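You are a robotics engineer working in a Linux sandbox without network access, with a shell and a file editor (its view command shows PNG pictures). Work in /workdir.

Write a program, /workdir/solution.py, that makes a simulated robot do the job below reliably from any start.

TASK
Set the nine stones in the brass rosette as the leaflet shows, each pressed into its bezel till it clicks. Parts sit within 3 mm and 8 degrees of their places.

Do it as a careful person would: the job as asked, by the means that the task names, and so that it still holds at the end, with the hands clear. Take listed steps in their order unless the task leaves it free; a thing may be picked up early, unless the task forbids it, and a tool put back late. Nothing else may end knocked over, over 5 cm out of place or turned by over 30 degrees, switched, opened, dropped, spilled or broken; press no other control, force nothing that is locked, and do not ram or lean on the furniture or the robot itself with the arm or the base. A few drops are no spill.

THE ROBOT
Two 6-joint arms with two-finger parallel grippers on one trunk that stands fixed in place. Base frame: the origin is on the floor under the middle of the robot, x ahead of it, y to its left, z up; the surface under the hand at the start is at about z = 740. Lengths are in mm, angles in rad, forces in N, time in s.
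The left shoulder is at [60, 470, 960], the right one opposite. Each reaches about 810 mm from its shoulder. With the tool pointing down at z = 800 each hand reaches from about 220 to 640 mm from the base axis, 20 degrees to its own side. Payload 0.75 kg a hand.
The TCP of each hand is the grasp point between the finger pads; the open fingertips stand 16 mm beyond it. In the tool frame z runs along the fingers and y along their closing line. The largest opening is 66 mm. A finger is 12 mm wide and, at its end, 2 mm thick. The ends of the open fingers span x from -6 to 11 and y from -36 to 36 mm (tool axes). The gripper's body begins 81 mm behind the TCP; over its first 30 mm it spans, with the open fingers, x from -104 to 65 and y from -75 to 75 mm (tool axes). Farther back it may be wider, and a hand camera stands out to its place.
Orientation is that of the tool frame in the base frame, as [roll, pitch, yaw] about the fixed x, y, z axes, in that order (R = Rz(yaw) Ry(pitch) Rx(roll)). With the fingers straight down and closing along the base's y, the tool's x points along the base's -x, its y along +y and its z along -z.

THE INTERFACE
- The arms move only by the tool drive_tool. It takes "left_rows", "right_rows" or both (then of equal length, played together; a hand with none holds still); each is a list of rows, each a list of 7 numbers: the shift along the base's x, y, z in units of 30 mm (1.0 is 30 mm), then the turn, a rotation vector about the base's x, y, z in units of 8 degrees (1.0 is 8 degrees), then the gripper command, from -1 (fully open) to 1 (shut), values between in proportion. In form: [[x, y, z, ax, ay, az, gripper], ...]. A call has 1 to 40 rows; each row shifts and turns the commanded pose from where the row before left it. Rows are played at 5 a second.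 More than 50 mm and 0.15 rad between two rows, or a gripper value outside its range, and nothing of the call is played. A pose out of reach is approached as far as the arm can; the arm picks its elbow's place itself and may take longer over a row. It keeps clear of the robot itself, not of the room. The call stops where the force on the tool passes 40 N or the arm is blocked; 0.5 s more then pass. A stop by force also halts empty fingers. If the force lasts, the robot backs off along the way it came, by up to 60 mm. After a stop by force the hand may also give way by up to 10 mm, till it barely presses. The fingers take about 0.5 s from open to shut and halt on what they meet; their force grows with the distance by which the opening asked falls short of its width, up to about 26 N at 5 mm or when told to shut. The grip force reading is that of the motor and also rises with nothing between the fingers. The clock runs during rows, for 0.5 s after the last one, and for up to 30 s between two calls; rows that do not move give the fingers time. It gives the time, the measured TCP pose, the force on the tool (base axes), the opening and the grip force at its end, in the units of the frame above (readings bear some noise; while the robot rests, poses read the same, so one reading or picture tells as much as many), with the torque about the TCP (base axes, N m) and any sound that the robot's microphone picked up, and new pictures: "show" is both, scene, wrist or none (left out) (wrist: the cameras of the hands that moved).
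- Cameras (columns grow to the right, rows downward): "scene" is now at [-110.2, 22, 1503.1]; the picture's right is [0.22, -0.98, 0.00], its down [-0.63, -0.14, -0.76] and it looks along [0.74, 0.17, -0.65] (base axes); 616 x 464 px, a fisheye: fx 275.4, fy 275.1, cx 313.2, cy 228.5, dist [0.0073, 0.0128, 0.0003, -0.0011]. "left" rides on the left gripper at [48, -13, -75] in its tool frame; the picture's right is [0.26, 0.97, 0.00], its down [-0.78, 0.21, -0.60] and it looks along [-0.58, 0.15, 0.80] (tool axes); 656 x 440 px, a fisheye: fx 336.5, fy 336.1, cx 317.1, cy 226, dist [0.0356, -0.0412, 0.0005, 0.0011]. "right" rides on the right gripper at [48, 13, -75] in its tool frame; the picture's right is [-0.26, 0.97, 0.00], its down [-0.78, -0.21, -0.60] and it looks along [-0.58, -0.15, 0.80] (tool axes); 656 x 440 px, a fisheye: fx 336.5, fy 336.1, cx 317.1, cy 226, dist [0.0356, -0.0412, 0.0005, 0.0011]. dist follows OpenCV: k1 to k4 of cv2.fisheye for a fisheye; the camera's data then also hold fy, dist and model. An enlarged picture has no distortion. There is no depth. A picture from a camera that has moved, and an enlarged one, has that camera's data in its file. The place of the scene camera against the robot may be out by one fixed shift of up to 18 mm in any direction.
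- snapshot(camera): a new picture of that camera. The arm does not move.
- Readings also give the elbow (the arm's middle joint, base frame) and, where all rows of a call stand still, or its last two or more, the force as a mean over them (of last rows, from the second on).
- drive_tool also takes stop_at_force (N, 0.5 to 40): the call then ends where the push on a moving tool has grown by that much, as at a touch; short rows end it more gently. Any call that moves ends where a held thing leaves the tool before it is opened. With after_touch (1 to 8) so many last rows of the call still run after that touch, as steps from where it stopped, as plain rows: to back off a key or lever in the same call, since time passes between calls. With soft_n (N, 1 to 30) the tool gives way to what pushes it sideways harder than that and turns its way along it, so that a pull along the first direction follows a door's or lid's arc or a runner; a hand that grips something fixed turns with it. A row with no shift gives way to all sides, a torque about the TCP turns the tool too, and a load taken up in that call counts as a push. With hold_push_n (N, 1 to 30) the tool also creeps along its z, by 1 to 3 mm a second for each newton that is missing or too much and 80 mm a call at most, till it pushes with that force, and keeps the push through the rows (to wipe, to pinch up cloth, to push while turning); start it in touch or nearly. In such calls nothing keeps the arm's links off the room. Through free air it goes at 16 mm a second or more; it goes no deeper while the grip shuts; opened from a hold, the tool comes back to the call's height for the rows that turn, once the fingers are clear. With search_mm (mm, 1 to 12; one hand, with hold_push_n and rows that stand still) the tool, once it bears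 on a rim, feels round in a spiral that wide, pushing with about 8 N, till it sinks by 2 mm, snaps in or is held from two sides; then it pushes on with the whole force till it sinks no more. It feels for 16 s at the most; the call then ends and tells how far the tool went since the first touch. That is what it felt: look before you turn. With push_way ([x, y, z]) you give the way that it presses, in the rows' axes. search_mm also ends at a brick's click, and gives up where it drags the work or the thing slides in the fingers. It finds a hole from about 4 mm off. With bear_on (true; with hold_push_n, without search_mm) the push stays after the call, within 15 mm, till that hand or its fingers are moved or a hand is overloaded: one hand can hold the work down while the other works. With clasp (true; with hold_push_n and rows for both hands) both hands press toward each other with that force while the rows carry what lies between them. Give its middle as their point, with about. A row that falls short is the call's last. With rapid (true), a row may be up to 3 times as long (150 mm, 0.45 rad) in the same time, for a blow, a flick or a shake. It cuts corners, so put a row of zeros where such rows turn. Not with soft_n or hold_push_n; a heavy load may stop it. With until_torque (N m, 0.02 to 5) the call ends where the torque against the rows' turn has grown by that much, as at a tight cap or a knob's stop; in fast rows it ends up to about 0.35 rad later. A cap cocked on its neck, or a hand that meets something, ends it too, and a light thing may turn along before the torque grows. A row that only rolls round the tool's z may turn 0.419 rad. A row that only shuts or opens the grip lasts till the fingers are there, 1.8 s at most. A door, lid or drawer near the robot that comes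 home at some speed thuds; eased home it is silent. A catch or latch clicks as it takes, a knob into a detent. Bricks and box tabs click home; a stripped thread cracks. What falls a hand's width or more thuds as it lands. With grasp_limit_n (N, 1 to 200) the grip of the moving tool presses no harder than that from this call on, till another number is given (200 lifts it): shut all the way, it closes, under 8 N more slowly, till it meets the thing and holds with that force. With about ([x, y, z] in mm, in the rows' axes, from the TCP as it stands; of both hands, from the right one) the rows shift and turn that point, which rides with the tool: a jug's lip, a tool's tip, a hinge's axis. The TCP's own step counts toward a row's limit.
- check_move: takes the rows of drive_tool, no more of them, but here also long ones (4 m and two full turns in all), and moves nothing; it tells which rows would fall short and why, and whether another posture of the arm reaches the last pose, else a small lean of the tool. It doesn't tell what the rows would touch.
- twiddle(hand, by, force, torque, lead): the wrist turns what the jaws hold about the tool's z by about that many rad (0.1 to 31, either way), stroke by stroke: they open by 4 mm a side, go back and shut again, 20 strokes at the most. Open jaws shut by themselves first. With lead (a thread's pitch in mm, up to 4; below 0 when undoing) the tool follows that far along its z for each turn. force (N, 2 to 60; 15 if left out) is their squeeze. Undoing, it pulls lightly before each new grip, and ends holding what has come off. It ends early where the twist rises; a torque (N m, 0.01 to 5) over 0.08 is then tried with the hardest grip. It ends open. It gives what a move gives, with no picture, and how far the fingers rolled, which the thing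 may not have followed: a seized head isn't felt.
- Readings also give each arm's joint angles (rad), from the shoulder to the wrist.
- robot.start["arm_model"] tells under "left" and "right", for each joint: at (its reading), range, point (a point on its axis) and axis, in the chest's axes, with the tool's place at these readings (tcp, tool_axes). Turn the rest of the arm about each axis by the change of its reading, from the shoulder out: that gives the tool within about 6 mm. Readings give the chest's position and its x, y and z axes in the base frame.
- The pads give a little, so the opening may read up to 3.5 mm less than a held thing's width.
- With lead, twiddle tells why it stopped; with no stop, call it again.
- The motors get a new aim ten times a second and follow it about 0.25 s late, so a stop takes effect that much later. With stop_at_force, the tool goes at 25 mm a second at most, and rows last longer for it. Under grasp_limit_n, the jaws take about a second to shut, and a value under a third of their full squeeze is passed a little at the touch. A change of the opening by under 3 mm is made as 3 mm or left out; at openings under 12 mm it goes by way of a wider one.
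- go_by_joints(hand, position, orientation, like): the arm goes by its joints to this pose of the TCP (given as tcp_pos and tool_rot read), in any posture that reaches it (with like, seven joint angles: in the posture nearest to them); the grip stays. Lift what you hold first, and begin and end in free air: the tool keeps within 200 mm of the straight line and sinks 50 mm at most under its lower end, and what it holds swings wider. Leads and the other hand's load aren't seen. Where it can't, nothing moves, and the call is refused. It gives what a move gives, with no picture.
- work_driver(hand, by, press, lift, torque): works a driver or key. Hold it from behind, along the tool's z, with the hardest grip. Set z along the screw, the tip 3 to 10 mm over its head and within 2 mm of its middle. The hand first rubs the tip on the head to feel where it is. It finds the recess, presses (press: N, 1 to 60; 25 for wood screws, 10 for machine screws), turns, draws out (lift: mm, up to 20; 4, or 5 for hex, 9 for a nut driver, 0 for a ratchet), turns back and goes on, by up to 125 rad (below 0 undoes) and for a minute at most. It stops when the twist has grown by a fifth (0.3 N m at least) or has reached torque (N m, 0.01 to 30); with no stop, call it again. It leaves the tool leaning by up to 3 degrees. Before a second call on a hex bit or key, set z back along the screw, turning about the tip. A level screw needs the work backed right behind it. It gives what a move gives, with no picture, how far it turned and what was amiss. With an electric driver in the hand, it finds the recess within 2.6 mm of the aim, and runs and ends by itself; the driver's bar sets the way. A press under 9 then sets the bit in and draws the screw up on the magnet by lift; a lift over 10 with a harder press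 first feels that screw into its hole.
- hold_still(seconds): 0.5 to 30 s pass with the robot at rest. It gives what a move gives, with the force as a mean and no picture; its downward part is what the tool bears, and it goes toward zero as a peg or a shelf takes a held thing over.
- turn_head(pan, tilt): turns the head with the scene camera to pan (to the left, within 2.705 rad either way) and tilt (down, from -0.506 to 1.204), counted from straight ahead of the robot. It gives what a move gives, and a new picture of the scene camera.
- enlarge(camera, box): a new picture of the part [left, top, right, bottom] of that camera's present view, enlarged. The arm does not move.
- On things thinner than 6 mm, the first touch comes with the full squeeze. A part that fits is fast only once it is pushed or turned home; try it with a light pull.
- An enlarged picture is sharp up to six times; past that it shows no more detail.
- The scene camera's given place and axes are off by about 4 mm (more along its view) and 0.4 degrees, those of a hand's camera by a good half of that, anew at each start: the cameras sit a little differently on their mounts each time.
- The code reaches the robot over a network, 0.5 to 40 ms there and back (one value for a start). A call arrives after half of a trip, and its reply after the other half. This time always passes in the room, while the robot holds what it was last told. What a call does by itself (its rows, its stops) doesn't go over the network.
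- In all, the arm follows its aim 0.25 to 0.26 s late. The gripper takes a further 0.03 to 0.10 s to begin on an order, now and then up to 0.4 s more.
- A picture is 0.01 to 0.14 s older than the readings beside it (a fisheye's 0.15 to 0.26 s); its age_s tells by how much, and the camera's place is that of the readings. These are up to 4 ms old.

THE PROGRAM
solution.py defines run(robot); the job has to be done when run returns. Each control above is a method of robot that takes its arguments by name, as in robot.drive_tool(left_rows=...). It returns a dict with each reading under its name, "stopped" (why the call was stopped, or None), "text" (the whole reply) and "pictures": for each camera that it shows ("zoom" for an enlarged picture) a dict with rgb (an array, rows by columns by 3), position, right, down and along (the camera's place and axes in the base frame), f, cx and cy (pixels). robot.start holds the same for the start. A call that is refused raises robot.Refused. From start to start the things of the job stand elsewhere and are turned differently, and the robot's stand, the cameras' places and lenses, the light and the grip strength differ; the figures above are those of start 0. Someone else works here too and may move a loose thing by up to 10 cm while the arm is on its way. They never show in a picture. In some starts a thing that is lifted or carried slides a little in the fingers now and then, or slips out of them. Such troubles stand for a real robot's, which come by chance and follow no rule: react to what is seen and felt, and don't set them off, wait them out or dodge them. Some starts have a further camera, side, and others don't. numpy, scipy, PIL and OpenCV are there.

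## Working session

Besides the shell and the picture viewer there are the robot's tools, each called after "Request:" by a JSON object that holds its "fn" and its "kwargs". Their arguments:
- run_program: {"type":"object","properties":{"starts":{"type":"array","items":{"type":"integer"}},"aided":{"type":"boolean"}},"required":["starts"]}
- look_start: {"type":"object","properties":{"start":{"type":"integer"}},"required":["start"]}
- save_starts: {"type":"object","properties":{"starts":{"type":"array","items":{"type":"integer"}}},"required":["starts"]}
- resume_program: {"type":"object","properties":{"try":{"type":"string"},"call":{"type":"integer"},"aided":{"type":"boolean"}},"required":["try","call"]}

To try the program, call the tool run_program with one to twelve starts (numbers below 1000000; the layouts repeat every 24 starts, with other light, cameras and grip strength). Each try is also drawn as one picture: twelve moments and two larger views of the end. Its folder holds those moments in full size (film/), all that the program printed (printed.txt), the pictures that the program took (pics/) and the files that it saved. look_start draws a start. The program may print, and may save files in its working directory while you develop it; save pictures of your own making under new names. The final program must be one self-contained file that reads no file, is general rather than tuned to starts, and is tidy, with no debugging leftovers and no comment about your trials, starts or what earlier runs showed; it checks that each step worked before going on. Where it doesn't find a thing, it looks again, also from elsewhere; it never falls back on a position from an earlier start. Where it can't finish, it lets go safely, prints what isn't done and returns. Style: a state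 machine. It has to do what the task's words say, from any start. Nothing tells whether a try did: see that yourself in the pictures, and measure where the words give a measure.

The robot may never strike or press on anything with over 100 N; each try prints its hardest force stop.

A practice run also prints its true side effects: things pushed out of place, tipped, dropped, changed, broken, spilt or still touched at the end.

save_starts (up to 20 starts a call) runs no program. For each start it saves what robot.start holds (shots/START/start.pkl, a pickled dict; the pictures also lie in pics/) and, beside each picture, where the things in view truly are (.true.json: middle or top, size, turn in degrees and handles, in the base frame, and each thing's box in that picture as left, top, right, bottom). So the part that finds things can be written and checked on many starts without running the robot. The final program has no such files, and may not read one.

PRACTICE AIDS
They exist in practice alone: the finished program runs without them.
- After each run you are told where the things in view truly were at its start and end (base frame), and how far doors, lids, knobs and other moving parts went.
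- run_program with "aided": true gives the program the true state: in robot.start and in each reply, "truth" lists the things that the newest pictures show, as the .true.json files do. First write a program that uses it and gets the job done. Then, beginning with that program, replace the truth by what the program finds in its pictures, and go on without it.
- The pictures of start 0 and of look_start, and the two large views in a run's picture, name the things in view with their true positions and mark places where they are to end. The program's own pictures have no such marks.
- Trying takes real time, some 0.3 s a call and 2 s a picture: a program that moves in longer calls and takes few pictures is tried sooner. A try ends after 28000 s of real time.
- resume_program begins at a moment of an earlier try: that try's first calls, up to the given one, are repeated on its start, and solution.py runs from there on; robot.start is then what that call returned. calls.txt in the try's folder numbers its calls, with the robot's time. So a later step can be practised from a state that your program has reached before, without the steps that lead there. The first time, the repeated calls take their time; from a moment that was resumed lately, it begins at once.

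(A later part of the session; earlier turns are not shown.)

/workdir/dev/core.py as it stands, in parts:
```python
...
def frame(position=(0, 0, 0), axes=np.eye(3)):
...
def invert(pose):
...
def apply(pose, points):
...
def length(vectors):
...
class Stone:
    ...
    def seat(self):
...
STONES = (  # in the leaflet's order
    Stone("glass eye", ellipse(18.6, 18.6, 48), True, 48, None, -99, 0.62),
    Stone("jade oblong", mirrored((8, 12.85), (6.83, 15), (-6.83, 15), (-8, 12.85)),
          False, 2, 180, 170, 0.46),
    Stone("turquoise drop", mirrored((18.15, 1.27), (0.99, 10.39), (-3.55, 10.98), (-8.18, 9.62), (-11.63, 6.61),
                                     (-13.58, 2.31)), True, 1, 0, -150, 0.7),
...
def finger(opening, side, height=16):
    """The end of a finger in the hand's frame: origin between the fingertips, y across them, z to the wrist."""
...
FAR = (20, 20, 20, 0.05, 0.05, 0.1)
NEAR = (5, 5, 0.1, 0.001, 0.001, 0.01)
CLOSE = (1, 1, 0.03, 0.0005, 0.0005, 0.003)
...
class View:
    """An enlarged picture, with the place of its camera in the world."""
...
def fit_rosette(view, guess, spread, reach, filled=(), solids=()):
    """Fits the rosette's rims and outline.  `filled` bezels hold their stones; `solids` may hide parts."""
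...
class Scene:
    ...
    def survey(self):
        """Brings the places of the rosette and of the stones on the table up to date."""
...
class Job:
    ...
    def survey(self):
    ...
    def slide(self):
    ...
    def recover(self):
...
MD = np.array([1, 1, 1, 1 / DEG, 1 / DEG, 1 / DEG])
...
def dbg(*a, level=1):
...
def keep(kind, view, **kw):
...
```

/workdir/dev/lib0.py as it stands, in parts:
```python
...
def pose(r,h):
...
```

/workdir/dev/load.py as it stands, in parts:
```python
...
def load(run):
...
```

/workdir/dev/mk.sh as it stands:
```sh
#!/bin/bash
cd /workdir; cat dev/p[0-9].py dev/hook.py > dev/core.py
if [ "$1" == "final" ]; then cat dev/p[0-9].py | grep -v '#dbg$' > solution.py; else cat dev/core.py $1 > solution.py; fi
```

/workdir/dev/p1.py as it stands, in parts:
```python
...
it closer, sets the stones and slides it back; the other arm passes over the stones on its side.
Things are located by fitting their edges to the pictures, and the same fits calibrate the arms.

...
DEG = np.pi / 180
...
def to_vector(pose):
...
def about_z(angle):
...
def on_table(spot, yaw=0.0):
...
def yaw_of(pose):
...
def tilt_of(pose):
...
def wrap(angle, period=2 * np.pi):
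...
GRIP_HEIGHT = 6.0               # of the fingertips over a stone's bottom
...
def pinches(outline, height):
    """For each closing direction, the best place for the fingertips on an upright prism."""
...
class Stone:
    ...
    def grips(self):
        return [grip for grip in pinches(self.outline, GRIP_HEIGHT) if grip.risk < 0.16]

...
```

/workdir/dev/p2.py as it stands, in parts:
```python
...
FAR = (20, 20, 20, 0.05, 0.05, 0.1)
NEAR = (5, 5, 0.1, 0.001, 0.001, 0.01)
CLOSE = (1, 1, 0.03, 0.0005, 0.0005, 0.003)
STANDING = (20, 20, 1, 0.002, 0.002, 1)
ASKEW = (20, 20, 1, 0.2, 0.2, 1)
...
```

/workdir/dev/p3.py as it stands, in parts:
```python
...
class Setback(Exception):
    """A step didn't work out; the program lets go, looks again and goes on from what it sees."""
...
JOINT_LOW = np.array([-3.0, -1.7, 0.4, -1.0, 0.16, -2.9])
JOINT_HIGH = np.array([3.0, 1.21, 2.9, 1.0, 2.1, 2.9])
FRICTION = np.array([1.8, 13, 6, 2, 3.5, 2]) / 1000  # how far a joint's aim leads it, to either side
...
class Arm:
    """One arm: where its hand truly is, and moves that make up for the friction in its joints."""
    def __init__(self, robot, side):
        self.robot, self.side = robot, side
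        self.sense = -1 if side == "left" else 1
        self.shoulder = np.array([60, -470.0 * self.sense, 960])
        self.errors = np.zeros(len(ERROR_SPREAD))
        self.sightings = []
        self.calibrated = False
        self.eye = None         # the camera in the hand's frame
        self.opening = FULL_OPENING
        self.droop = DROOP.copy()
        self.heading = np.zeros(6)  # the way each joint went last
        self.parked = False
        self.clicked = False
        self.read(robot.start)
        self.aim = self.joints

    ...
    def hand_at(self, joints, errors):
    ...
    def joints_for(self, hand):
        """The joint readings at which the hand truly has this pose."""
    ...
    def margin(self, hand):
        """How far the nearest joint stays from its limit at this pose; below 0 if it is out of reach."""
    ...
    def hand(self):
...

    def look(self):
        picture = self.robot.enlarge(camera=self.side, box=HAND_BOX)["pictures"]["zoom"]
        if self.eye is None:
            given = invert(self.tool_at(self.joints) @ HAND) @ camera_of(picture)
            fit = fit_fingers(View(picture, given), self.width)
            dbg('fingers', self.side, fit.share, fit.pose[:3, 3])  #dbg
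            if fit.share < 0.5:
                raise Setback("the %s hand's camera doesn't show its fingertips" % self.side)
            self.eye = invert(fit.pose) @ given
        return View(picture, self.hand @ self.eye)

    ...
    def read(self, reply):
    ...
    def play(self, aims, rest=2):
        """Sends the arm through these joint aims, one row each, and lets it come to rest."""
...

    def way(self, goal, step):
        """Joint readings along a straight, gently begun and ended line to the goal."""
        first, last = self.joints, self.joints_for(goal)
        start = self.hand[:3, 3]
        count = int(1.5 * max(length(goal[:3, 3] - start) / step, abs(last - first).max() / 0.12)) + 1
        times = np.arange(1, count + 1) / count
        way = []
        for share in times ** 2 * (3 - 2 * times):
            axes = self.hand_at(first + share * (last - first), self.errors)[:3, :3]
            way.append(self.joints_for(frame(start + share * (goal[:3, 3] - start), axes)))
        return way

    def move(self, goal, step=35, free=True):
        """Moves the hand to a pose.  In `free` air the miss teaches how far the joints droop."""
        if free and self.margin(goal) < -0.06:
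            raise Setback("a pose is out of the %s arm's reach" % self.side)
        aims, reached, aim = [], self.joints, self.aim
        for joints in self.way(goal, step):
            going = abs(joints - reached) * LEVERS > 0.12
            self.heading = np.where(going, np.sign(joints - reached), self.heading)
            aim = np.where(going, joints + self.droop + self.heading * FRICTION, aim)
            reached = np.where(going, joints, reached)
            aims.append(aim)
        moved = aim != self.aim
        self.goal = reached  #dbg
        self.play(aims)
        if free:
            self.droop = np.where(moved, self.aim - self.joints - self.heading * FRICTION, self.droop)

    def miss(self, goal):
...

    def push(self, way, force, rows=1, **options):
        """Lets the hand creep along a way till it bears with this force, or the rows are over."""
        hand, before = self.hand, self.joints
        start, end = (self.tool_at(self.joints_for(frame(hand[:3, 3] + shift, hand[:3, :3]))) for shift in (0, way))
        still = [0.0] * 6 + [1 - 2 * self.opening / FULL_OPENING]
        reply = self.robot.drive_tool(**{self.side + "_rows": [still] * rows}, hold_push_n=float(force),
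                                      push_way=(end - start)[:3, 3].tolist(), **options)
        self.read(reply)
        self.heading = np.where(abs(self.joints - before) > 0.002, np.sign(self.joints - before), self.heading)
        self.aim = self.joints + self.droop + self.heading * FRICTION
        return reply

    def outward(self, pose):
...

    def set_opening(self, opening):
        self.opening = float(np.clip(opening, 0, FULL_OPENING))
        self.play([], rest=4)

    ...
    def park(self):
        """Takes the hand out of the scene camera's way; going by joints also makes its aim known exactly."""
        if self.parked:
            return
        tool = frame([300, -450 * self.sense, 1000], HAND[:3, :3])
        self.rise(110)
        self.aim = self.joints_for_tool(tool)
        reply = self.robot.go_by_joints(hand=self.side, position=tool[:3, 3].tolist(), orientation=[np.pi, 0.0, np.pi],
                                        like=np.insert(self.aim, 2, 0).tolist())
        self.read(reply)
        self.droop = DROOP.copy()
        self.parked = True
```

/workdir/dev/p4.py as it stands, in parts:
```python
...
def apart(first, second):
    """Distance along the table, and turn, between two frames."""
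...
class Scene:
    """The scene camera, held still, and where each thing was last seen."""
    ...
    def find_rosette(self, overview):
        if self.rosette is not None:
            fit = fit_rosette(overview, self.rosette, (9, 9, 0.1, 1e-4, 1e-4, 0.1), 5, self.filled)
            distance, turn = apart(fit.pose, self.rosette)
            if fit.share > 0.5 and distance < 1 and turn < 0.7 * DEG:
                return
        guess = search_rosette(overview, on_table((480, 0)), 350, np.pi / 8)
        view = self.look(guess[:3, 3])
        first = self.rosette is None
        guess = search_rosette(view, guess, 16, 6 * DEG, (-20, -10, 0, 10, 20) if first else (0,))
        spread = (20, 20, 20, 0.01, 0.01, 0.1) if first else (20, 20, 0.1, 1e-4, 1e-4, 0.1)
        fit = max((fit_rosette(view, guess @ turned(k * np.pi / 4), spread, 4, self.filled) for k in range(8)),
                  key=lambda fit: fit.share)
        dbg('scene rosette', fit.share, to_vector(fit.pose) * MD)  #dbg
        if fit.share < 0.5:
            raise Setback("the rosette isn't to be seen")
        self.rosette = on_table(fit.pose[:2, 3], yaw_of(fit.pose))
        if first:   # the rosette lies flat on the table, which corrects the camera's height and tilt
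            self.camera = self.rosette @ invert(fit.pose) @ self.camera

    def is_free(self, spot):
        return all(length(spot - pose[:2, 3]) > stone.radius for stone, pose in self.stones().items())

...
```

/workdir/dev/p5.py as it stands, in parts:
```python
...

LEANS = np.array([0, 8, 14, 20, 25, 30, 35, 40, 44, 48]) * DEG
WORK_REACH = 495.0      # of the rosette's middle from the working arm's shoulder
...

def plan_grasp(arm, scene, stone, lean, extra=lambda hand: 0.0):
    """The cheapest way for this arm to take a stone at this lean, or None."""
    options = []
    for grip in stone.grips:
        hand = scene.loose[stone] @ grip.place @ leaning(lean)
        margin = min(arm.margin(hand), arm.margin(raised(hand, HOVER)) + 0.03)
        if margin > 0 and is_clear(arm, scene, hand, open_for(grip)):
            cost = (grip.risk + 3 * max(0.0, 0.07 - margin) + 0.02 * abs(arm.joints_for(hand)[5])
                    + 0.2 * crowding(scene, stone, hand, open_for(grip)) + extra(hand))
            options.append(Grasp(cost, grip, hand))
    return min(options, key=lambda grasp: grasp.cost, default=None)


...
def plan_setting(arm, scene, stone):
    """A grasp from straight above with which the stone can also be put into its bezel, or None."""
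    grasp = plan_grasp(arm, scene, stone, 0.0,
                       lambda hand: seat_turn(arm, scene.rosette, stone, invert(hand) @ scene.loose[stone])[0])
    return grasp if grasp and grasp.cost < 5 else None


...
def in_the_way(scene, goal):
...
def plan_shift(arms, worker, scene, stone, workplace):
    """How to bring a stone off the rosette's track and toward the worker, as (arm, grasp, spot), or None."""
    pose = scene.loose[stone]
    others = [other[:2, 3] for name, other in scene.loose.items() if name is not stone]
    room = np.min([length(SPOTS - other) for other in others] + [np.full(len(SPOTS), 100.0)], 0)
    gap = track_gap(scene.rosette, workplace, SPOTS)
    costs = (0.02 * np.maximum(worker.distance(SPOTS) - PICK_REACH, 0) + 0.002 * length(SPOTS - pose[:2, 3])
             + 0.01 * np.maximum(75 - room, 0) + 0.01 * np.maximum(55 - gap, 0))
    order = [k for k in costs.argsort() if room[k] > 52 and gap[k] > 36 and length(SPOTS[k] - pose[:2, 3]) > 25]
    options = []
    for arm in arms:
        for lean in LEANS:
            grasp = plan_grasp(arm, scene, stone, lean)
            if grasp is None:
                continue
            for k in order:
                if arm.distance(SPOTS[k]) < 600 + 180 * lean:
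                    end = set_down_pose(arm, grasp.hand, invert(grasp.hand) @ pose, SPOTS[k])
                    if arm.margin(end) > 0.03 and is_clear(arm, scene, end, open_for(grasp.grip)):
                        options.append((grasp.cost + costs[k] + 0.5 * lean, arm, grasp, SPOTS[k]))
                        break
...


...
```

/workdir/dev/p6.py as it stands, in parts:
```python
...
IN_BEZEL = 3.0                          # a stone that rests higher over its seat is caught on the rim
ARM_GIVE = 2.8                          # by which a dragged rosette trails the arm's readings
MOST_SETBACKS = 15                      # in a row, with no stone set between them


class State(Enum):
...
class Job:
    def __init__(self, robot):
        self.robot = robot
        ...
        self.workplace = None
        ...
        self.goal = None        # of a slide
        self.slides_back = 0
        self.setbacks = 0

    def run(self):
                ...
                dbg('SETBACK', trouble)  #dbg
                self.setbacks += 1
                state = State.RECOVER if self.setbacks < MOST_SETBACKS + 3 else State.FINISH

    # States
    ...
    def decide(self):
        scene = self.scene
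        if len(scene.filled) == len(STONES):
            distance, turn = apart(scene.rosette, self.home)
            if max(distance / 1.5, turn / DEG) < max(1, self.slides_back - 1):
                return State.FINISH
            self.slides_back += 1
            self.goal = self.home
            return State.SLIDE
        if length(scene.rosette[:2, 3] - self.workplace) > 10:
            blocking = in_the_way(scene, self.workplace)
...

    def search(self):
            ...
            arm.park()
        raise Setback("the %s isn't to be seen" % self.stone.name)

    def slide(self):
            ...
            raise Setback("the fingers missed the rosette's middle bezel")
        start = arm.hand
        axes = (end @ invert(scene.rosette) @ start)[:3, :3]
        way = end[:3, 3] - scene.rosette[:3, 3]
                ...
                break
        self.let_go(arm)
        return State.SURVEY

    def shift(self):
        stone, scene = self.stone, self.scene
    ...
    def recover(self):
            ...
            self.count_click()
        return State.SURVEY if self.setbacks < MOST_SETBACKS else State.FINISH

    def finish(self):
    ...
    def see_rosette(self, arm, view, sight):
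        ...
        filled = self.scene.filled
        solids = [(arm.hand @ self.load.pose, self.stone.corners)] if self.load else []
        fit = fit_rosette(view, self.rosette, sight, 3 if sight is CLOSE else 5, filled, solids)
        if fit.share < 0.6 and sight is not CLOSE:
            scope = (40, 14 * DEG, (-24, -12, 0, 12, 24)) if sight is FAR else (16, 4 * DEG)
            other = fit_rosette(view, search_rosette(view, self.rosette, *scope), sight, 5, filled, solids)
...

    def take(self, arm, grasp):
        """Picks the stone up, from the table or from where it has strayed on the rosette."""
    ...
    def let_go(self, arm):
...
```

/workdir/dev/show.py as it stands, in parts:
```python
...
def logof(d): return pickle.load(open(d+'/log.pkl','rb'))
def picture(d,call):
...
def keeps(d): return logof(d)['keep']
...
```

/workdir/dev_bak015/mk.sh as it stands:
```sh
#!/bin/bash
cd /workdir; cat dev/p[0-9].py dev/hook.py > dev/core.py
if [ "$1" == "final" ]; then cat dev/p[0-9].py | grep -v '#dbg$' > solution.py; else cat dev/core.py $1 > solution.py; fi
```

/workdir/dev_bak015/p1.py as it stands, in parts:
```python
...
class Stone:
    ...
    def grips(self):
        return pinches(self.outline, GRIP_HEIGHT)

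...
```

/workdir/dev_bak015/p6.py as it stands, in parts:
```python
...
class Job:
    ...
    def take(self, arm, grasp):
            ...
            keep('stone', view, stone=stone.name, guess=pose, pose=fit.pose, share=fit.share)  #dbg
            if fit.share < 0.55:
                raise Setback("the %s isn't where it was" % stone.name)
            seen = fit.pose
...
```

View /workdir/pics/show.png

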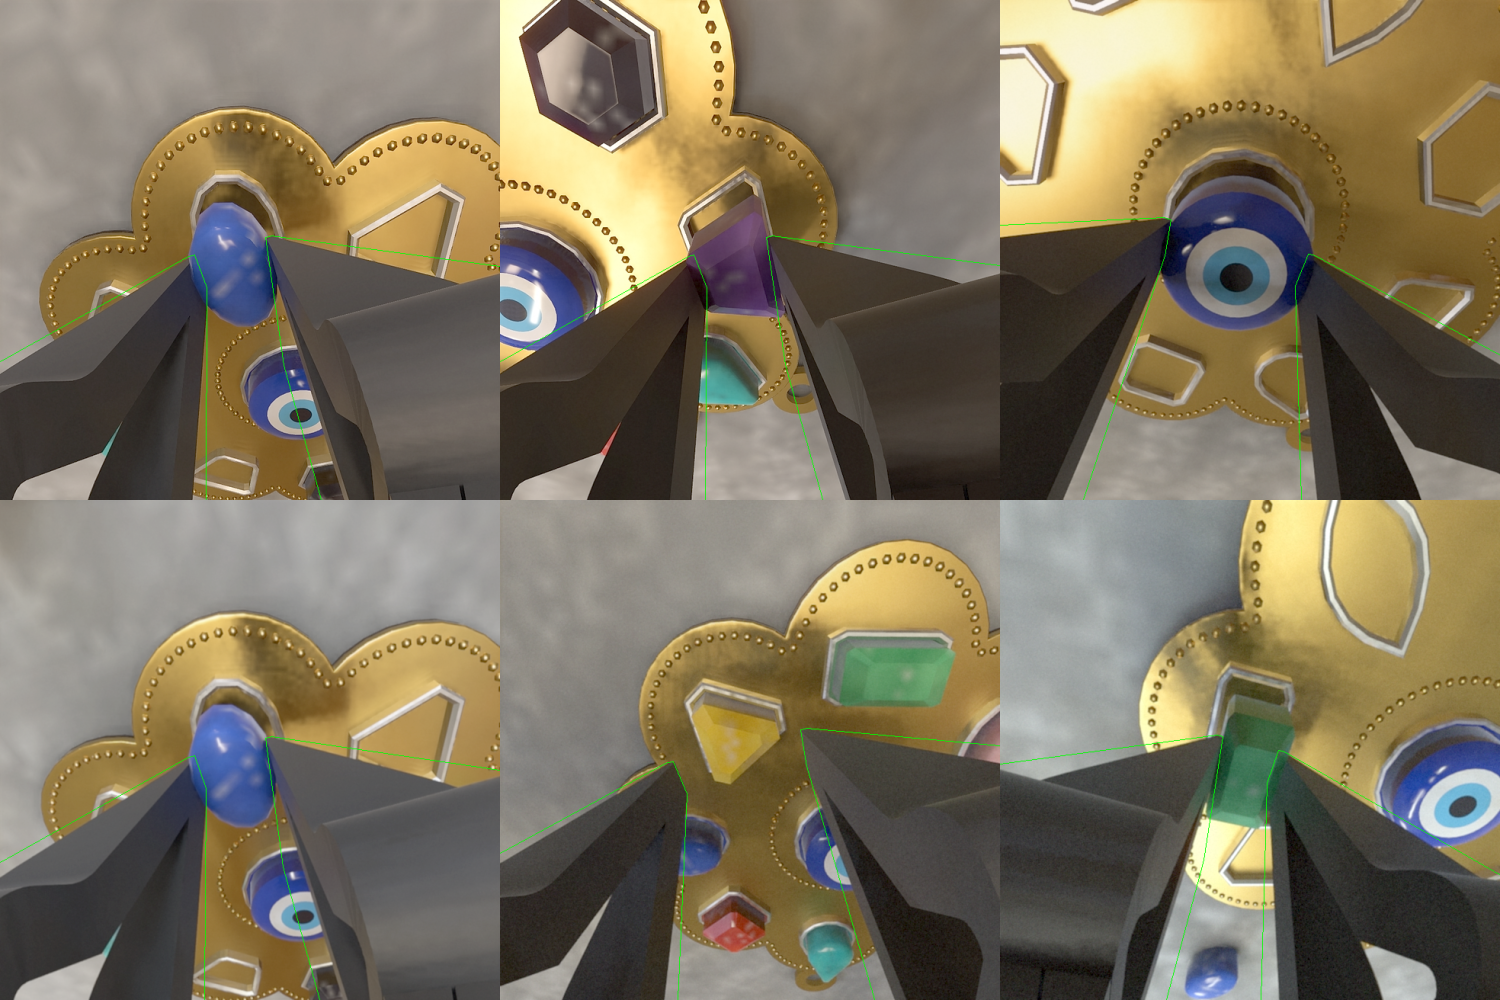

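```bash
cd /workdir; cat > dev/t14.py <<'E'
from show import *
import core
def dataset(pats):
    out=[]
    for pat in pats:
      for d in sorted(glob.glob('runs/%s*'%pat)):
        K=keeps(d); L=logof(d)['log']; eyes={}
        for j in K:
            if j['kind']=='first': eyes[L[j['call']][1]['camera']]=invert(j['hand'])@j['camera']
        for k in K:
            if k['kind']!='rosette' or k['sight']==FAR: continue
            c=k['call']; side=L[c][1]['camera']
            if side not in eyes or k['filled']==9: continue
            h=k['camera']@invert(eyes[side]); w=L[c-1][2][side+'_width']
            kind='A' if k['sight']==NEAR else 'B' if k['solids'] else 'C'
            if kind=='A' and not k['solids']: continue
            out.append(dict(k,d=d,hand=h,w=w,tag=kind,all=list(k['solids'])+[(h,finger(w,s,60)) for s in (-1,1)]))
    return out
def view_of(k): return View(picture(k['d'],k['call']),k['camera'])
if __name__=='__main__':
    D=dataset(['015','016']); R=[]
    M={'pin':CLOSE,'z':(2,2,2,.0005,.0005,.003),'z.1':(2,2,.1,.001,.001,.003),'free':(2,2,2,.01,.01,.01)}
    for k in D:
        v=view_of(k); fl=STONES[:k['filled']]; seat=STONES[k['filled']].seat[:3,3]+[0,0,4.7]; r={}
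        for n,sp in M.items():
            f=fit_rosette(v,k['guess'],sp,3,fl,k['all']); r[n]=(f.share,f.count,apply(f.pose,seat)-apply(k['guess'],seat),f.pose)
        rs=np.random.RandomState(0)
        F=[fit_rosette(v,k['guess']@frame(rs.randn(3)*.8),M['free'],re,fl,k['all']) for re in (1.5,2,1.5,2,1,1)]
        f=max(F,key=lambda f:f.count); r['gold']=(f.share,f.count,apply(f.pose,seat)-apply(k['guess'],seat),f.pose)
        r['old']=(k['share'],0,apply(k['pose'],seat)-apply(k['guess'],seat),k['pose'])
        R.append((k,r))
    pickle.dump(R,open('/tmp/t14.pkl','wb'))
E
time python3 dev/t14.py; cat > dev/t15.py <<'E'
from show import *
R=pickle.load(open('/tmp/t14.pkl','rb'))
for tag in 'ABC':
    S=[r for k,r in R if k['tag']==tag]; print(tag,len(S))
    for n in S[0]:
        sh=np.array([r[n][0] for r in S]); e=np.array([r[n][2]-r['gold'][2] for r in S]); x=length(e[:,:2]); g=np.array([r[n][2] for r in S])
        print('  %-5s share'%n,np.percentile(sh,[0,5,50]),'vs gold xy',np.percentile(x,[50,90,100]),'z',np.percentile(e[:,2],[0,5,50,95,100]),' vs guess xy',np.percentile(length(g[:,:2]),[50,90,100]),'z',np.percentile(g[:,2],[0,5,50,95,100]))
E
python3 dev/t15.py
```

```text
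A 76
  pin   share [0.41 0.6  0.79] vs gold xy [0.08 0.22 1.24] z [-1.28 -0.56  0.01  0.8   1.24]  vs guess xy [0.51 1.19 2.33] z [-0.08 -0.07 -0.    0.04  0.07]
  z     share [0.63 0.67 0.8 ] vs gold xy [0.04 0.12 0.35] z [-0.81 -0.43 -0.04  0.12  0.89]  vs guess xy [0.48 1.06 1.81] z [-1.37 -0.99 -0.01  0.54  1.02]
  z.1   share [0.58 0.67 0.81] vs gold xy [0.05 0.17 0.47] z [-1.08 -0.37  0.    0.48  1.16]  vs guess xy [0.48 1.21 1.84] z [-0.58 -0.41 -0.01  0.19  0.29]
  free  share [0.63 0.68 0.81] vs gold xy [0.   0.01 0.22] z [-0.05 -0.02  0.    0.02  1.22]  vs guess xy [0.49 1.15 1.9 ] z [-1.3  -0.74  0.01  0.59  1.31]
  gold  share [0.63 0.68 0.82] vs gold xy [0. 0. 0.] z [0. 0. 0. 0. 0.]  vs guess xy [0.49 1.15 1.89] z [-1.31 -0.84 -0.    0.59  1.3 ]
  old   share [0.52 0.55 0.75] vs gold xy [0.05 0.16 0.46] z [-1.07 -0.37 -0.    0.48  1.13]  vs guess xy [0.48 1.21 1.85] z [-0.58 -0.41 -0.01  0.2   0.3 ]
B 77
  pin   share [0.3  0.44 0.66] vs gold xy [0.24 0.58 1.42] z [-0.27 -0.06  0.66  1.42  2.66]  vs guess xy [0.38 0.88 1.59] z [-0.09 -0.07 -0.03  0.02  0.04]
  z     share [0.59 0.67 0.78] vs gold xy [0.04 0.1  0.33] z [-0.94 -0.15 -0.    0.17  0.43]  vs guess xy [0.28 0.68 1.6 ] z [-2.69 -1.51 -0.72  0.06  0.24]
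  z.1   share [0.33 0.54 0.75] vs gold xy [0.11 0.33 0.74] z [-0.21 -0.06  0.29  1.13  2.65]  vs guess xy [0.31 0.76 1.6 ] z [-0.84 -0.77 -0.27  0.05  0.1 ]
  free  share [0.59 0.68 0.8 ] vs gold xy [0.   0.04 0.68] z [-0.61 -0.02  0.    0.12  0.53]  vs guess xy [0.28 0.64 1.55] z [-2.67 -1.47 -0.68  0.06  0.3 ]
  gold  share [0.6  0.69 0.8 ] vs gold xy [0. 0. 0.] z [0. 0. 0. 0. 0.]  vs guess xy [0.27 0.69 1.54] z [-2.66 -1.43 -0.69  0.06  0.28]
  old   share [0.32 0.36 0.6 ] vs gold xy [0.24 0.58 1.46] z [-0.27 -0.06  0.66  1.42  2.66]  vs guess xy [0.37 0.86 1.82] z [-0.09 -0.08 -0.03  0.01  0.04]
C 70
  pin   share [0.54 0.65 0.72] vs gold xy [0.06 0.14 0.43] z [-0.75 -0.46 -0.06  0.36  0.7 ]  vs guess xy [0.34 0.73 1.29] z [-0.05 -0.03  0.01  0.05  0.09]
  z     share [0.62 0.65 0.73] vs gold xy [0.04 0.1  0.27] z [-1.1  -0.2   0.    0.18  0.51]  vs guess xy [0.31 0.75 1.26] z [-0.95 -0.31  0.06  0.33  0.54]
  z.1   share [0.63 0.65 0.73] vs gold xy [0.04 0.1  0.34] z [-0.71 -0.34 -0.03  0.25  0.65]  vs guess xy [0.33 0.73 1.27] z [-0.31 -0.14  0.05  0.19  0.23]
  free  share [0.64 0.67 0.74] vs gold xy [0.   0.01 0.28] z [-1.19 -0.02  0.    0.02  0.25]  vs guess xy [0.34 0.75 1.31] z [-1.04 -0.55  0.07  0.47  0.77]
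  gold  share [0.64 0.67 0.74] vs gold xy [0. 0. 0.] z [0. 0. 0. 0. 0.]  vs guess xy [0.33 0.74 1.3 ] z [-0.68 -0.37  0.08  0.47  0.76]
  old   share [0.54 0.61 0.7 ] vs gold xy [0.06 0.14 0.43] z [-0.75 -0.46 -0.06  0.36  0.7 ]  vs guess xy [0.34 0.73 1.29] z [-0.05 -0.03  0.01  0.05  0.09]
real	1m2.512s
user	1m0.905s
sys	0m0.663s
```

```bash
cd /workdir; python3 - <<'E'
import pickle
L=pickle.load(open('runs/016_start30/log.pkl','rb'))['log']
print(L[451][0], list(L[451][2].keys()), L[451][2]['pictures']['zoom'].keys(), L[451][2]['text'][:300])
def sub(f, a, b, n=1):
    s=open(f).read(); assert s.count(a)>=1, (f,a); open(f,'w').write(s.replace(a,b) if n==0 else s.replace(a,b,n))
sub('dev/p1.py', '''        return [grip for grip in pinches(self.outline, GRIP_HEIGHT) if grip.risk < 0.16]''', '''        return pinches(self.outline, GRIP_HEIGHT)''')
sub('dev/p2.py', '''NEAR = (5, 5, 0.1, 0.001, 0.001, 0.01)
CLOSE = (1, 1, 0.03, 0.0005, 0.0005, 0.003)
''', '''NEAR = (5, 5, 2, 0.002, 0.002, 0.01)
CLOSE = (2, 2, 2, 0.001, 0.001, 0.003)
FLAT = (20, 20, 0.1, 1e-4, 1e-4, 0.1)
''')
sub('dev/p4.py', "(9, 9, 0.1, 1e-4, 1e-4, 0.1)", "FLAT")
sub('dev/p4.py', "else (20, 20, 0.1, 1e-4, 1e-4, 0.1)", "else FLAT")
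sub('dev/p4.py', '''    def is_free(self, spot):''', '''    def follow_rosette(self, shift):
        """Finds the rosette again after a hand has dragged it by about this shift."""
        guess = on_table(self.rosette[:3, 3] + shift, yaw_of(self.rosette))
        view = self.look(guess[:3, 3])
        fit = fit_rosette(view, guess, FLAT, 6, self.filled)
        dbg('follow', fit.share, fit.count, to_vector(invert(guess) @ fit.pose) * MD, fit.pose[:2, 3], yaw_of(fit.pose) / DEG)  #dbg
        keep('rosette', view, guess=guess, pose=fit.pose, share=fit.share, filled=len(self.filled), solids=[], sight=FAR)  #dbg
        if fit.share < 0.35:
            raise Setback("the rosette doesn't follow the hand")
        self.rosette = on_table(fit.pose[:2, 3], yaw_of(fit.pose))

    def is_free(self, spot):''')
sub('dev/p3.py', '''    def way(self, goal, step):
        """Joint readings along a straight, gently begun and ended line to the goal."""
        first, last = self.joints, self.joints_for(goal)
        start = self.hand[:3, 3]
''', '''    def way(self, first, goal, step):
        """Joint readings along a straight, gently begun and ended line from the first ones to the goal."""
        last = self.joints_for(goal)
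        start = self.hand_at(first, self.errors)[:3, 3]
''')
sub('dev/p3.py', '''    def move(self, goal, step=35, free=True):
        """Moves the hand to a pose.  In `free` air the miss teaches how far the joints droop."""
''', '''    def move(self, goal, step=35, free=True, start=None):
        """Moves the hand to a pose.  In `free` air the miss teaches how far the joints droop.

        A hand that trails its last goal under a load keeps up the pull if that goal is given as `start`.
        """
''')
sub('dev/p3.py', '''        aims, reached, aim = [], self.joints, self.aim
        for joints in self.way(goal, step):
''', '''        aims, aim = [], self.aim
        reached = self.joints if start is None else self.joints_for(start)
        for joints in self.way(reached, goal, step):
''')
sub('dev/p3.py', '''    def look(self):
''', '''    def look(self):
        if self.creeping:   # pictures are older than the readings beside them
            self.read(self.robot.hold_still(seconds=0.5))
''')
sub('dev/p3.py', '''        self.parked = False
        self.clicked = False
''', '''        self.parked = False
        self.creeping = False
        self.clicked = False
''')
sub('dev/p3.py', '''        self.parked = False
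        for first in''', '''        self.parked = self.creeping = False
        for first in''')
sub('dev/p3.py', '''    def push(self, way, force, rows=1, **options):''', '''    def push(self, way, force, rows=1):''')
sub('dev/p3.py', '''.tolist(), **options)
        self.read(reply)
''', '''.tolist())
        self.read(reply)
        self.creeping = True
''')
sub('dev/p3.py', '''        self.aim = self.joints + self.droop + self.heading * FRICTION
        return reply
''', '''        self.aim = self.joints + self.droop + self.heading * FRICTION
''')
sub('dev/p3.py', '''    def set_opening(self''', '''    def slacken(self):
        """Stops pulling at what the fingers hold."""
        self.play([self.joints + self.droop + self.heading * FRICTION])

    def set_opening(self''')
sub('dev/p5.py', '''def plan_grasp(arm, scene, stone, lean, extra=lambda hand: 0.0):''', '''def plan_grasp(arm, scene, stone, lean, most_risk, extra=lambda hand: 0.0):''')
sub('dev/p5.py', '''    for grip in stone.grips:
''', '''    for grip in (grip for grip in stone.grips if grip.risk < most_risk):
''')
sub('dev/p5.py', '''cost = (grip.risk + 3''', '''cost = (2 * grip.risk + 3''')
sub('dev/p5.py', '''plan_grasp(arm, scene, stone, 0.0,
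''', '''plan_grasp(arm, scene, stone, 0.0, 0.16,
''')
sub('dev/p5.py', '''plan_grasp(arm, scene, stone, lean)''', '''plan_grasp(arm, scene, stone, lean, 1.0)''')
s=open('dev/p6.py').read()
a=s.index("        start = arm.hand\n        axes = (end"); b=s.index("        self.let_go(arm)\n        return State.SURVEY\n\n    def shift")
s=s[:a]+'''        self.drag(arm, end)
        arm.slacken()
'''+s[b:]
s=s.replace('''    def take(self, arm, grasp):''','''    def drag(self, arm, end):
        """Draws the gripped rosette over the table, steered by the scene camera since the arm gives way."""
        scene, goal = self.scene, arm.hand
        course = end[:3, 3] - scene.rosette[:3, 3]
        for _ in range(int(length(course) / STRIDE) + 10):
            rest = end[:3, 3] - scene.rosette[:3, 3]
            turn = wrap(yaw_of(end) - yaw_of(scene.rosette))
            if length(rest) < 1 and abs(turn) < DEG or rest @ course < 0:
                break
            start, before = goal, arm.hand
            goal = frame(start[:3, 3] + 0.9 * rest * min(1, STRIDE / length(rest)), about_z(0.6 * turn) @ start[:3, :3])
            arm.move(goal, step=12, free=False, start=start)
            dbg('slid', arm.miss(goal), arm.force, arm.width)  #dbg
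            if arm.width < 40 or length(arm.miss(goal)) > 28:
                raise Setback("the rosette doesn't follow the hand")
            scene.follow_rosette(-arm.miss(before))

    def take(self, arm, grasp):''')
s=s.replace('''ARM_GIVE = 2.8                          # by which a dragged rosette trails the arm's readings
MOST_SETBACKS = 15                      # in a row, with no stone set between them
''','''STRIDE = 35.0                           # by which the rosette is slid between two looks
PATIENCE = 100                          # how many states may pass with no further stone set
''')
s=s.replace('''        self.slides_back = 0
        self.setbacks = 0
''','''        self.nudges = 0         # short slides that bring the rosette home
        self.patience = PATIENCE
''')
s=s.replace('''                self.setbacks += 1
                state = State.RECOVER if self.setbacks < MOST_SETBACKS + 3 else State.FINISH
''','''                state = State.RECOVER if self.patience > -8 else State.FINISH
            self.patience -= 1
''')
s=s.replace('''        scene = self.scene
        if len(scene.filled) == len(STONES):
            distance, turn = apart(scene.rosette, self.home)
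            if max(distance / 1.5, turn / DEG) < max(1, self.slides_back - 1):
                return State.FINISH
            self.slides_back += 1
''','''        scene = self.scene
        if self.patience < 0:
            return State.FINISH
        if len(scene.filled) == len(STONES):
            distance, turn = apart(scene.rosette, self.home)
            if max(distance / 1.5, turn / DEG) < max(1, self.nudges / 2):
                return State.FINISH
            self.nudges += distance < 15
''')
s=s.replace("        return State.SURVEY if self.setbacks < MOST_SETBACKS else State.FINISH\n","        return State.SURVEY\n")
s=s.replace("        self.setbacks = 0\n","        self.patience = PATIENCE\n")
s=s.replace('''        raise Setback("the %s isn't to be seen" % self.stone.name)
''','''        self.patience -= PATIENCE // 4
        raise Setback("the %s isn't to be seen" % self.stone.name)
''')
s=s.replace('''        solids = [(arm.hand @ self.load.pose, self.stone.corners)] if self.load else []
''','''        solids = [(arm.hand, finger(arm.width, side, 60)) for side in (-1, 1)]
        if self.load:
            solids.append((arm.hand @ self.load.pose, self.stone.corners))
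''')
s=s.replace('''        if fit.share < 0.6 and sight is not CLOSE:
''','''        if fit.share < 0.55:
''')
s=s.replace("fit_rosette(view, self.rosette, sight, 3 if sight is CLOSE else 5, filled, solids)","fit_rosette(view, self.rosette, sight, 5 if sight is FAR else 3, filled, solids)")
open('dev/p6.py','w').write(s)
E
grep -n setbacks dev/p6.py; dev/mk.sh; cat > dev/t16.py <<'E'
from show import *
import time
L=logof('runs/016_start31')['log']
class R: start=L[0][2]
arms=[Arm(R,s) for s in ('left','right')]
T=logof('runs/016_start31')['trace']
for a in arms:
    e=[t['errors'] for t in T if t['side']==a.side]
    if e: a.errors=e[-1]; print(a.side,a.errors[:9]*1000,a.errors[9:12])
sc=Scene.__new__(Scene); sc.rosette=on_table((418.85,135.2)); sc.leaflet=on_table((730,60)); sc.filled=[]; 
import re
print([l for l in open('runs/016_start31/dbg.txt') if 'worker' in l or 'scene amet' in l])
rs=np.random.RandomState(0)
for x,y in ((672,100),(672,80),(672,65),(672,55),(672,45)):
    o=[]
    for k in range(8):
        st=STONES[1+k]; sc.loose={st:on_table((x,y),rs.rand()*6.28)}; t=time.time()
        p=plan_shift(arms,arms[0],sc,st,sc.rosette[:2,3])
        o.append('%s:-'%st.name.split()[-1][:4] if p is None else '%s:%.0f r%.2f m%.3f'%(st.name.split()[-1][:4],tilt_of(p[1].hand)/DEG,p[1].grip.risk,p[0].margin(p[1].hand)))
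    print('%.0f'%arms[0].distance(np.array([x,y])),o,'%.1fs'%(time.time()-t))
E
python3 dev/t16.py
```

```text
enlarge ['stopped', 'text', '1.49 times; it has an f, cx and cy of its own', 'pictures'] dict_keys(['position', 'right', 'down', 'along', 'f', 'cx', 'cy', 'age_s']) 1.49 times; it has an f, cx and cy of its own
left [ -3.32   1.41  -5.31  15.1  -17.32 -14.79  -0.72   2.03   1.93] [ 0.55  6.74 -0.13]
right [  5.22   1.02   0.66 -21.47  -3.19   5.32   7.19   8.33  -2.18] [3.6  6.86 0.59]
['13 scene amethyst trapeze 0.79 [ 676.06   81.88  739.97   -0.64   -0.74 -147.54]\n', '14 worker left [420. 135.] [716.87  69.06]\n']
715 ['oblo:44 r0.40 m0.023', 'drop:40 r0.28 m0.001', 'hexa:40 r0.19 m0.009', 'oval:40 r0.31 m0.010', 'marq:40 r0.04 m0.011', 'squa:40 r0.04 m0.005', 'trap:40 r0.15 m0.013', 'tria:40 r0.14 m0.020'] 0.4s
726 ['oblo:48 r0.13 m0.022', 'drop:48 r0.04 m0.020', 'hexa:48 r0.05 m0.002', 'oval:48 r0.31 m0.026', 'marq:48 r0.61 m0.025', 'squa:48 r0.04 m0.021', 'trap:44 r0.31 m0.008', 'tria:48 r0.14 m0.007'] 0.3s
734 ['oblo:-', 'drop:48 r0.14 m0.002', 'hexa:-', 'oval:48 r0.16 m0.002', 'marq:-', 'squa:-', 'trap:-', 'tria:-'] 0.2s
739 ['oblo:-', 'drop:-', 'hexa:-', 'oval:-', 'marq:-', 'squa:-', 'trap:-', 'tria:-'] 0.2s
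745 ['oblo:-', 'drop:-', 'hexa:-', 'oval:-', 'marq:-', 'squa:-', 'trap:-', 'tria:-'] 0.2s
```

```bash
cd /workdir; python3 - <<'E'
def sub(f, a, b, n=1):
    s=open(f).read(); assert s.count(a)>=1, (f,a); open(f,'w').write(s.replace(a,b) if n==0 else s.replace(a,b,n))
sub('dev/p3.py','[3.0, 1.21, 2.9','[3.0, 1.22, 2.9')
sub('dev/p5.py','35, 40, 44, 48]','35, 40, 44, 48, 52]')
E
cat > dev/e3.py <<'E'

def experiment(robot):
    job = Job(robot); job.survey()
    job.stone = max(job.scene.loose, key=lambda s: min(a.distance(job.scene.loose[s][:2, 3]) for a in job.arms))
    for k in range(3):
        try:
            job.shift(); break
        except Setback as e:
            print(e); dbg('SETBACK', e); job.recover(); job.survey()
    job.survey()
    job.goal = on_table(job.workplace, yaw_of(job.home))
    for s in in_the_way(job.scene, job.workplace):
        job.stone = s; job.shift(); job.survey()
    job.slide(); job.survey()
    job.scene.filled = []
    job.goal = job.home
    job.slide(); job.survey()
    print(apart(job.scene.rosette, job.home))
E
dev/mk.sh dev/e3.py
```

```text
(no output)
```

Request:
{"fn": "run_program", "kwargs": {"starts": [7,31,28]}}

```text
start 7: the program ran to its end; ended at 181 s after 150 calls; force stops 0; side effects: charm plate is still touched; picture: runs/017_start7/film.png
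truly, at the start (base frame, mm): turquoise drop stone middle [350.0, 355.0, 748.0], turned -2.0 degrees; carnelian square stone middle [605.0, -103.0, 749.0], turned 1.0 degrees; lapis oval stone middle [491.0, -229.0, 749.0], turned -159.0 degrees; citrine triangle stone middle [469.0, 274.0, 749.0], turned -45.0 degrees; jade oblong stone middle [347.0, 14.0, 749.0], turned 13.0 degrees; rose quartz marquise stone middle [456.0, 169.0, 749.0], turned 68.0 degrees; onyx hexagon stone middle [619.0, 183.0, 749.0], turned 97.0 degrees; amethyst trapeze stone middle [668.0, 76.0, 748.0], turned 78.0 degrees; glass eye cabochon middle [602.0, 238.0, 749.0], turned -89.0 degrees; brass rosette middle [520.0, 40.0, 745.0], turned -90.0 degrees
truly, at the end (base frame, mm): turquoise drop stone middle [350.0, 355.0, 748.0], turned -2.0 degrees; carnelian square stone middle [605.0, -103.0, 749.0], turned 1.0 degrees; lapis oval stone middle [491.0, -229.0, 749.0], turned -159.0 degrees; citrine triangle stone middle [469.0, 274.0, 749.0], turned -45.0 degrees; jade oblong stone middle [347.0, 14.0, 749.0], turned 13.0 degrees; rose quartz marquise stone middle [388.0, 271.0, 749.0], turned 74.0 degrees; onyx hexagon stone middle [619.0, 183.0, 749.0], turned 97.0 degrees; amethyst trapeze stone middle [622.0, 109.0, 748.0], turned 105.0 degrees; glass eye cabochon middle [602.0, 238.0, 749.0], turned -89.0 degrees; brass rosette middle [485.0, 75.0, 745.0], turned -91.0 degrees; wall charm leaflet middle [804.0, 64.0, 873.0], turned -90.0 degrees
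a pose is out of the left arm's reach
Traceback (most recent call last):
  File "solution.py", line 1574, in run
    try: (globals().get('experiment') or _main)(Rec(robot))
         ~~~~~~~~~~~~~~~~~~~~~~~~~~~~~~~~~~~~~~^^^^^^^^^^^^
  File "solution.py", line 1595, in experiment
    job.slide(); job.survey()
    ~~~~~~~~~^^
  File "solution.py", line 1325, in slide
    self.drag(arm, end)
    ~~~~~~~~~^^^^^^^^^^
  File "solution.py", line 1483, in drag
    arm.move(goal, step=12, free=False, start=start)
    ~~~~~~~~^^^^^^^^^^^^^^^^^^^^^^^^^^^^^^^^^^^^^^^^
  File "solution.py", line 819, in move
    self.play(aims)
    ~~~~~~~~~^^^^^^
  File "solution.py", line 785, in play
    raise Setback("the %s arm was stopped: %s" % (self.side, reply["stopped"]))
<run_path>.Setback: the left arm was stopped: stopped in row 6 (left hand): the held thing left the tool; the commanded pose is now the measured one

start 31: the program ran to its end; ended at 162 s after 139 calls; force stops 0; side effects: charm plate is still touched; picture: runs/017_start31/film.png
truly, at the start (base frame, mm): turquoise drop stone middle [350.0, 355.0, 748.0], turned -2.0 degrees; carnelian square stone middle [605.0, -103.0, 749.0], turned 1.0 degrees; lapis oval stone middle [491.0, -229.0, 749.0], turned -159.0 degrees; citrine triangle stone middle [469.0, 274.0, 749.0], turned -45.0 degrees; jade oblong stone middle [347.0, 14.0, 749.0], turned 13.0 degrees; rose quartz marquise stone middle [456.0, 169.0, 749.0], turned 68.0 degrees; onyx hexagon stone middle [619.0, 183.0, 749.0], turned 97.0 degrees; amethyst trapeze stone middle [668.0, 76.0, 748.0], turned 78.0 degrees; glass eye cabochon middle [602.0, 238.0, 749.0], turned -89.0 degrees; brass rosette middle [520.0, 40.0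, 745.0], turned -90.0 degrees
truly, at the end (base frame, mm): turquoise drop stone middle [350.0, 355.0, 748.0], turned -2.0 degrees; lapis oval stone middle [491.0, -229.0, 749.0], turned -159.0 degrees; citrine triangle stone middle [469.0, 274.0, 749.0], turned -45.0 degrees; jade oblong stone middle [347.0, 14.0, 749.0], turned 13.0 degrees; rose quartz marquise stone middle [383.0, 280.0, 749.0], turned 75.0 degrees; onyx hexagon stone middle [619.0, 183.0, 749.0], turned 97.0 degrees; amethyst trapeze stone middle [411.0, -108.0, 748.0], turned 77.0 degrees; glass eye cabochon middle [602.0, 238.0, 749.0], turned -89.0 degrees; brass rosette middle [456.0, 102.0, 745.0], turned -88.0 degrees; wall charm leaflet middle [804.0, 64.0, 873.0], turned -90.0 degrees
Traceback (most recent call last):
  File "solution.py", line 1574, in run
    try: (globals().get('experiment') or _main)(Rec(robot))
         ~~~~~~~~~~~~~~~~~~~~~~~~~~~~~~~~~~~~~~^^^^^^^^^^^^
  File "solution.py", line 1595, in experiment
    job.slide(); job.survey()
    ~~~~~~~~~^^
  File "solution.py", line 1325, in slide
    self.drag(arm, end)
    ~~~~~~~~~^^^^^^^^^^
  File "solution.py", line 1483, in drag
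    arm.move(goal, step=12, free=False, start=start)
    ~~~~~~~~^^^^^^^^^^^^^^^^^^^^^^^^^^^^^^^^^^^^^^^^
  File "solution.py", line 819, in move
    self.play(aims)
    ~~~~~~~~~^^^^^^
  File "solution.py", line 785, in play
    raise Setback("the %s arm was stopped: %s" % (self.side, reply["stopped"]))
<run_path>.Setback: the left arm was stopped: stopped in row 6 (left hand): the held thing left the tool; the commanded pose is now the measured one

start 28: the program ran to its end; ended at 156 s after 145 calls; force stops 0; side effects: charm plate is still touched; picture: runs/017_start28/film.png
truly, at the start (base frame, mm): turquoise drop stone middle [326.0, 115.0, 748.0], turned 81.0 degrees; carnelian square stone middle [645.0, -229.0, 749.0], turned 37.0 degrees; lapis oval stone middle [554.0, -242.0, 749.0], turned 164.0 degrees; citrine triangle stone middle [462.0, 329.0, 749.0], turned 70.0 degrees; jade oblong stone middle [561.0, 138.0, 749.0], turned -165.0 degrees; rose quartz marquise stone middle [318.0, -222.0, 749.0], turned -76.0 degrees; onyx hexagon stone middle [505.0, 146.0, 749.0], turned 176.0 degrees; amethyst trapeze stone middle [365.0, -169.0, 748.0], turned -116.0 degrees; glass eye cabochon middle [389.0, 51.0, 749.0], turned -131.0 degrees; brass rosette middle [570.0, -10.0, 745.0], turned -90.0 degrees
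truly, at the end (base frame, mm): turquoise drop stone middle [326.0, 115.0, 748.0], turned 81.0 degrees; lapis oval stone middle [554.0, -242.0, 749.0], turned 164.0 degrees; citrine triangle stone middle [462.0, 329.0, 749.0], turned 70.0 degrees; jade oblong stone middle [561.0, 138.0, 749.0], turned -165.0 degrees; rose quartz marquise stone middle [318.0, -222.0, 749.0], turned -76.0 degrees; onyx hexagon stone middle [505.0, 146.0, 749.0], turned 176.0 degrees; amethyst trapeze stone middle [276.0, -158.0, 748.0], turned -105.0 degrees; glass eye cabochon middle [389.0, 51.0, 749.0], turned -131.0 degrees; brass rosette middle [523.0, -55.0, 745.0], turned -89.0 degrees; wall charm leaflet middle [826.0, -32.0, 873.0], turned -98.0 degrees
Traceback (most recent call last):
  File "solution.py", line 1574, in run
    try: (globals().get('experiment') or _main)(Rec(robot))
         ~~~~~~~~~~~~~~~~~~~~~~~~~~~~~~~~~~~~~~^^^^^^^^^^^^
  File "solution.py", line 1595, in experiment
    job.slide(); job.survey()
    ~~~~~~~~~^^
  File "solution.py", line 1325, in slide
    self.drag(arm, end)
    ~~~~~~~~~^^^^^^^^^^
  File "solution.py", line 1483, in drag
    arm.move(goal, step=12, free=False, start=start)
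    ~~~~~~~~^^^^^^^^^^^^^^^^^^^^^^^^^^^^^^^^^^^^^^^^
  File "solution.py", line 819, in move
    self.play(aims)
    ~~~~~~~~~^^^^^^
  File "solution.py", line 785, in play
    raise Setback("the %s arm was stopped: %s" % (self.side, reply["stopped"]))
<run_path>.Setback: the right arm was stopped: stopped in row 4 (right hand): the held thing left the tool; the commanded pose is now the measured one
```

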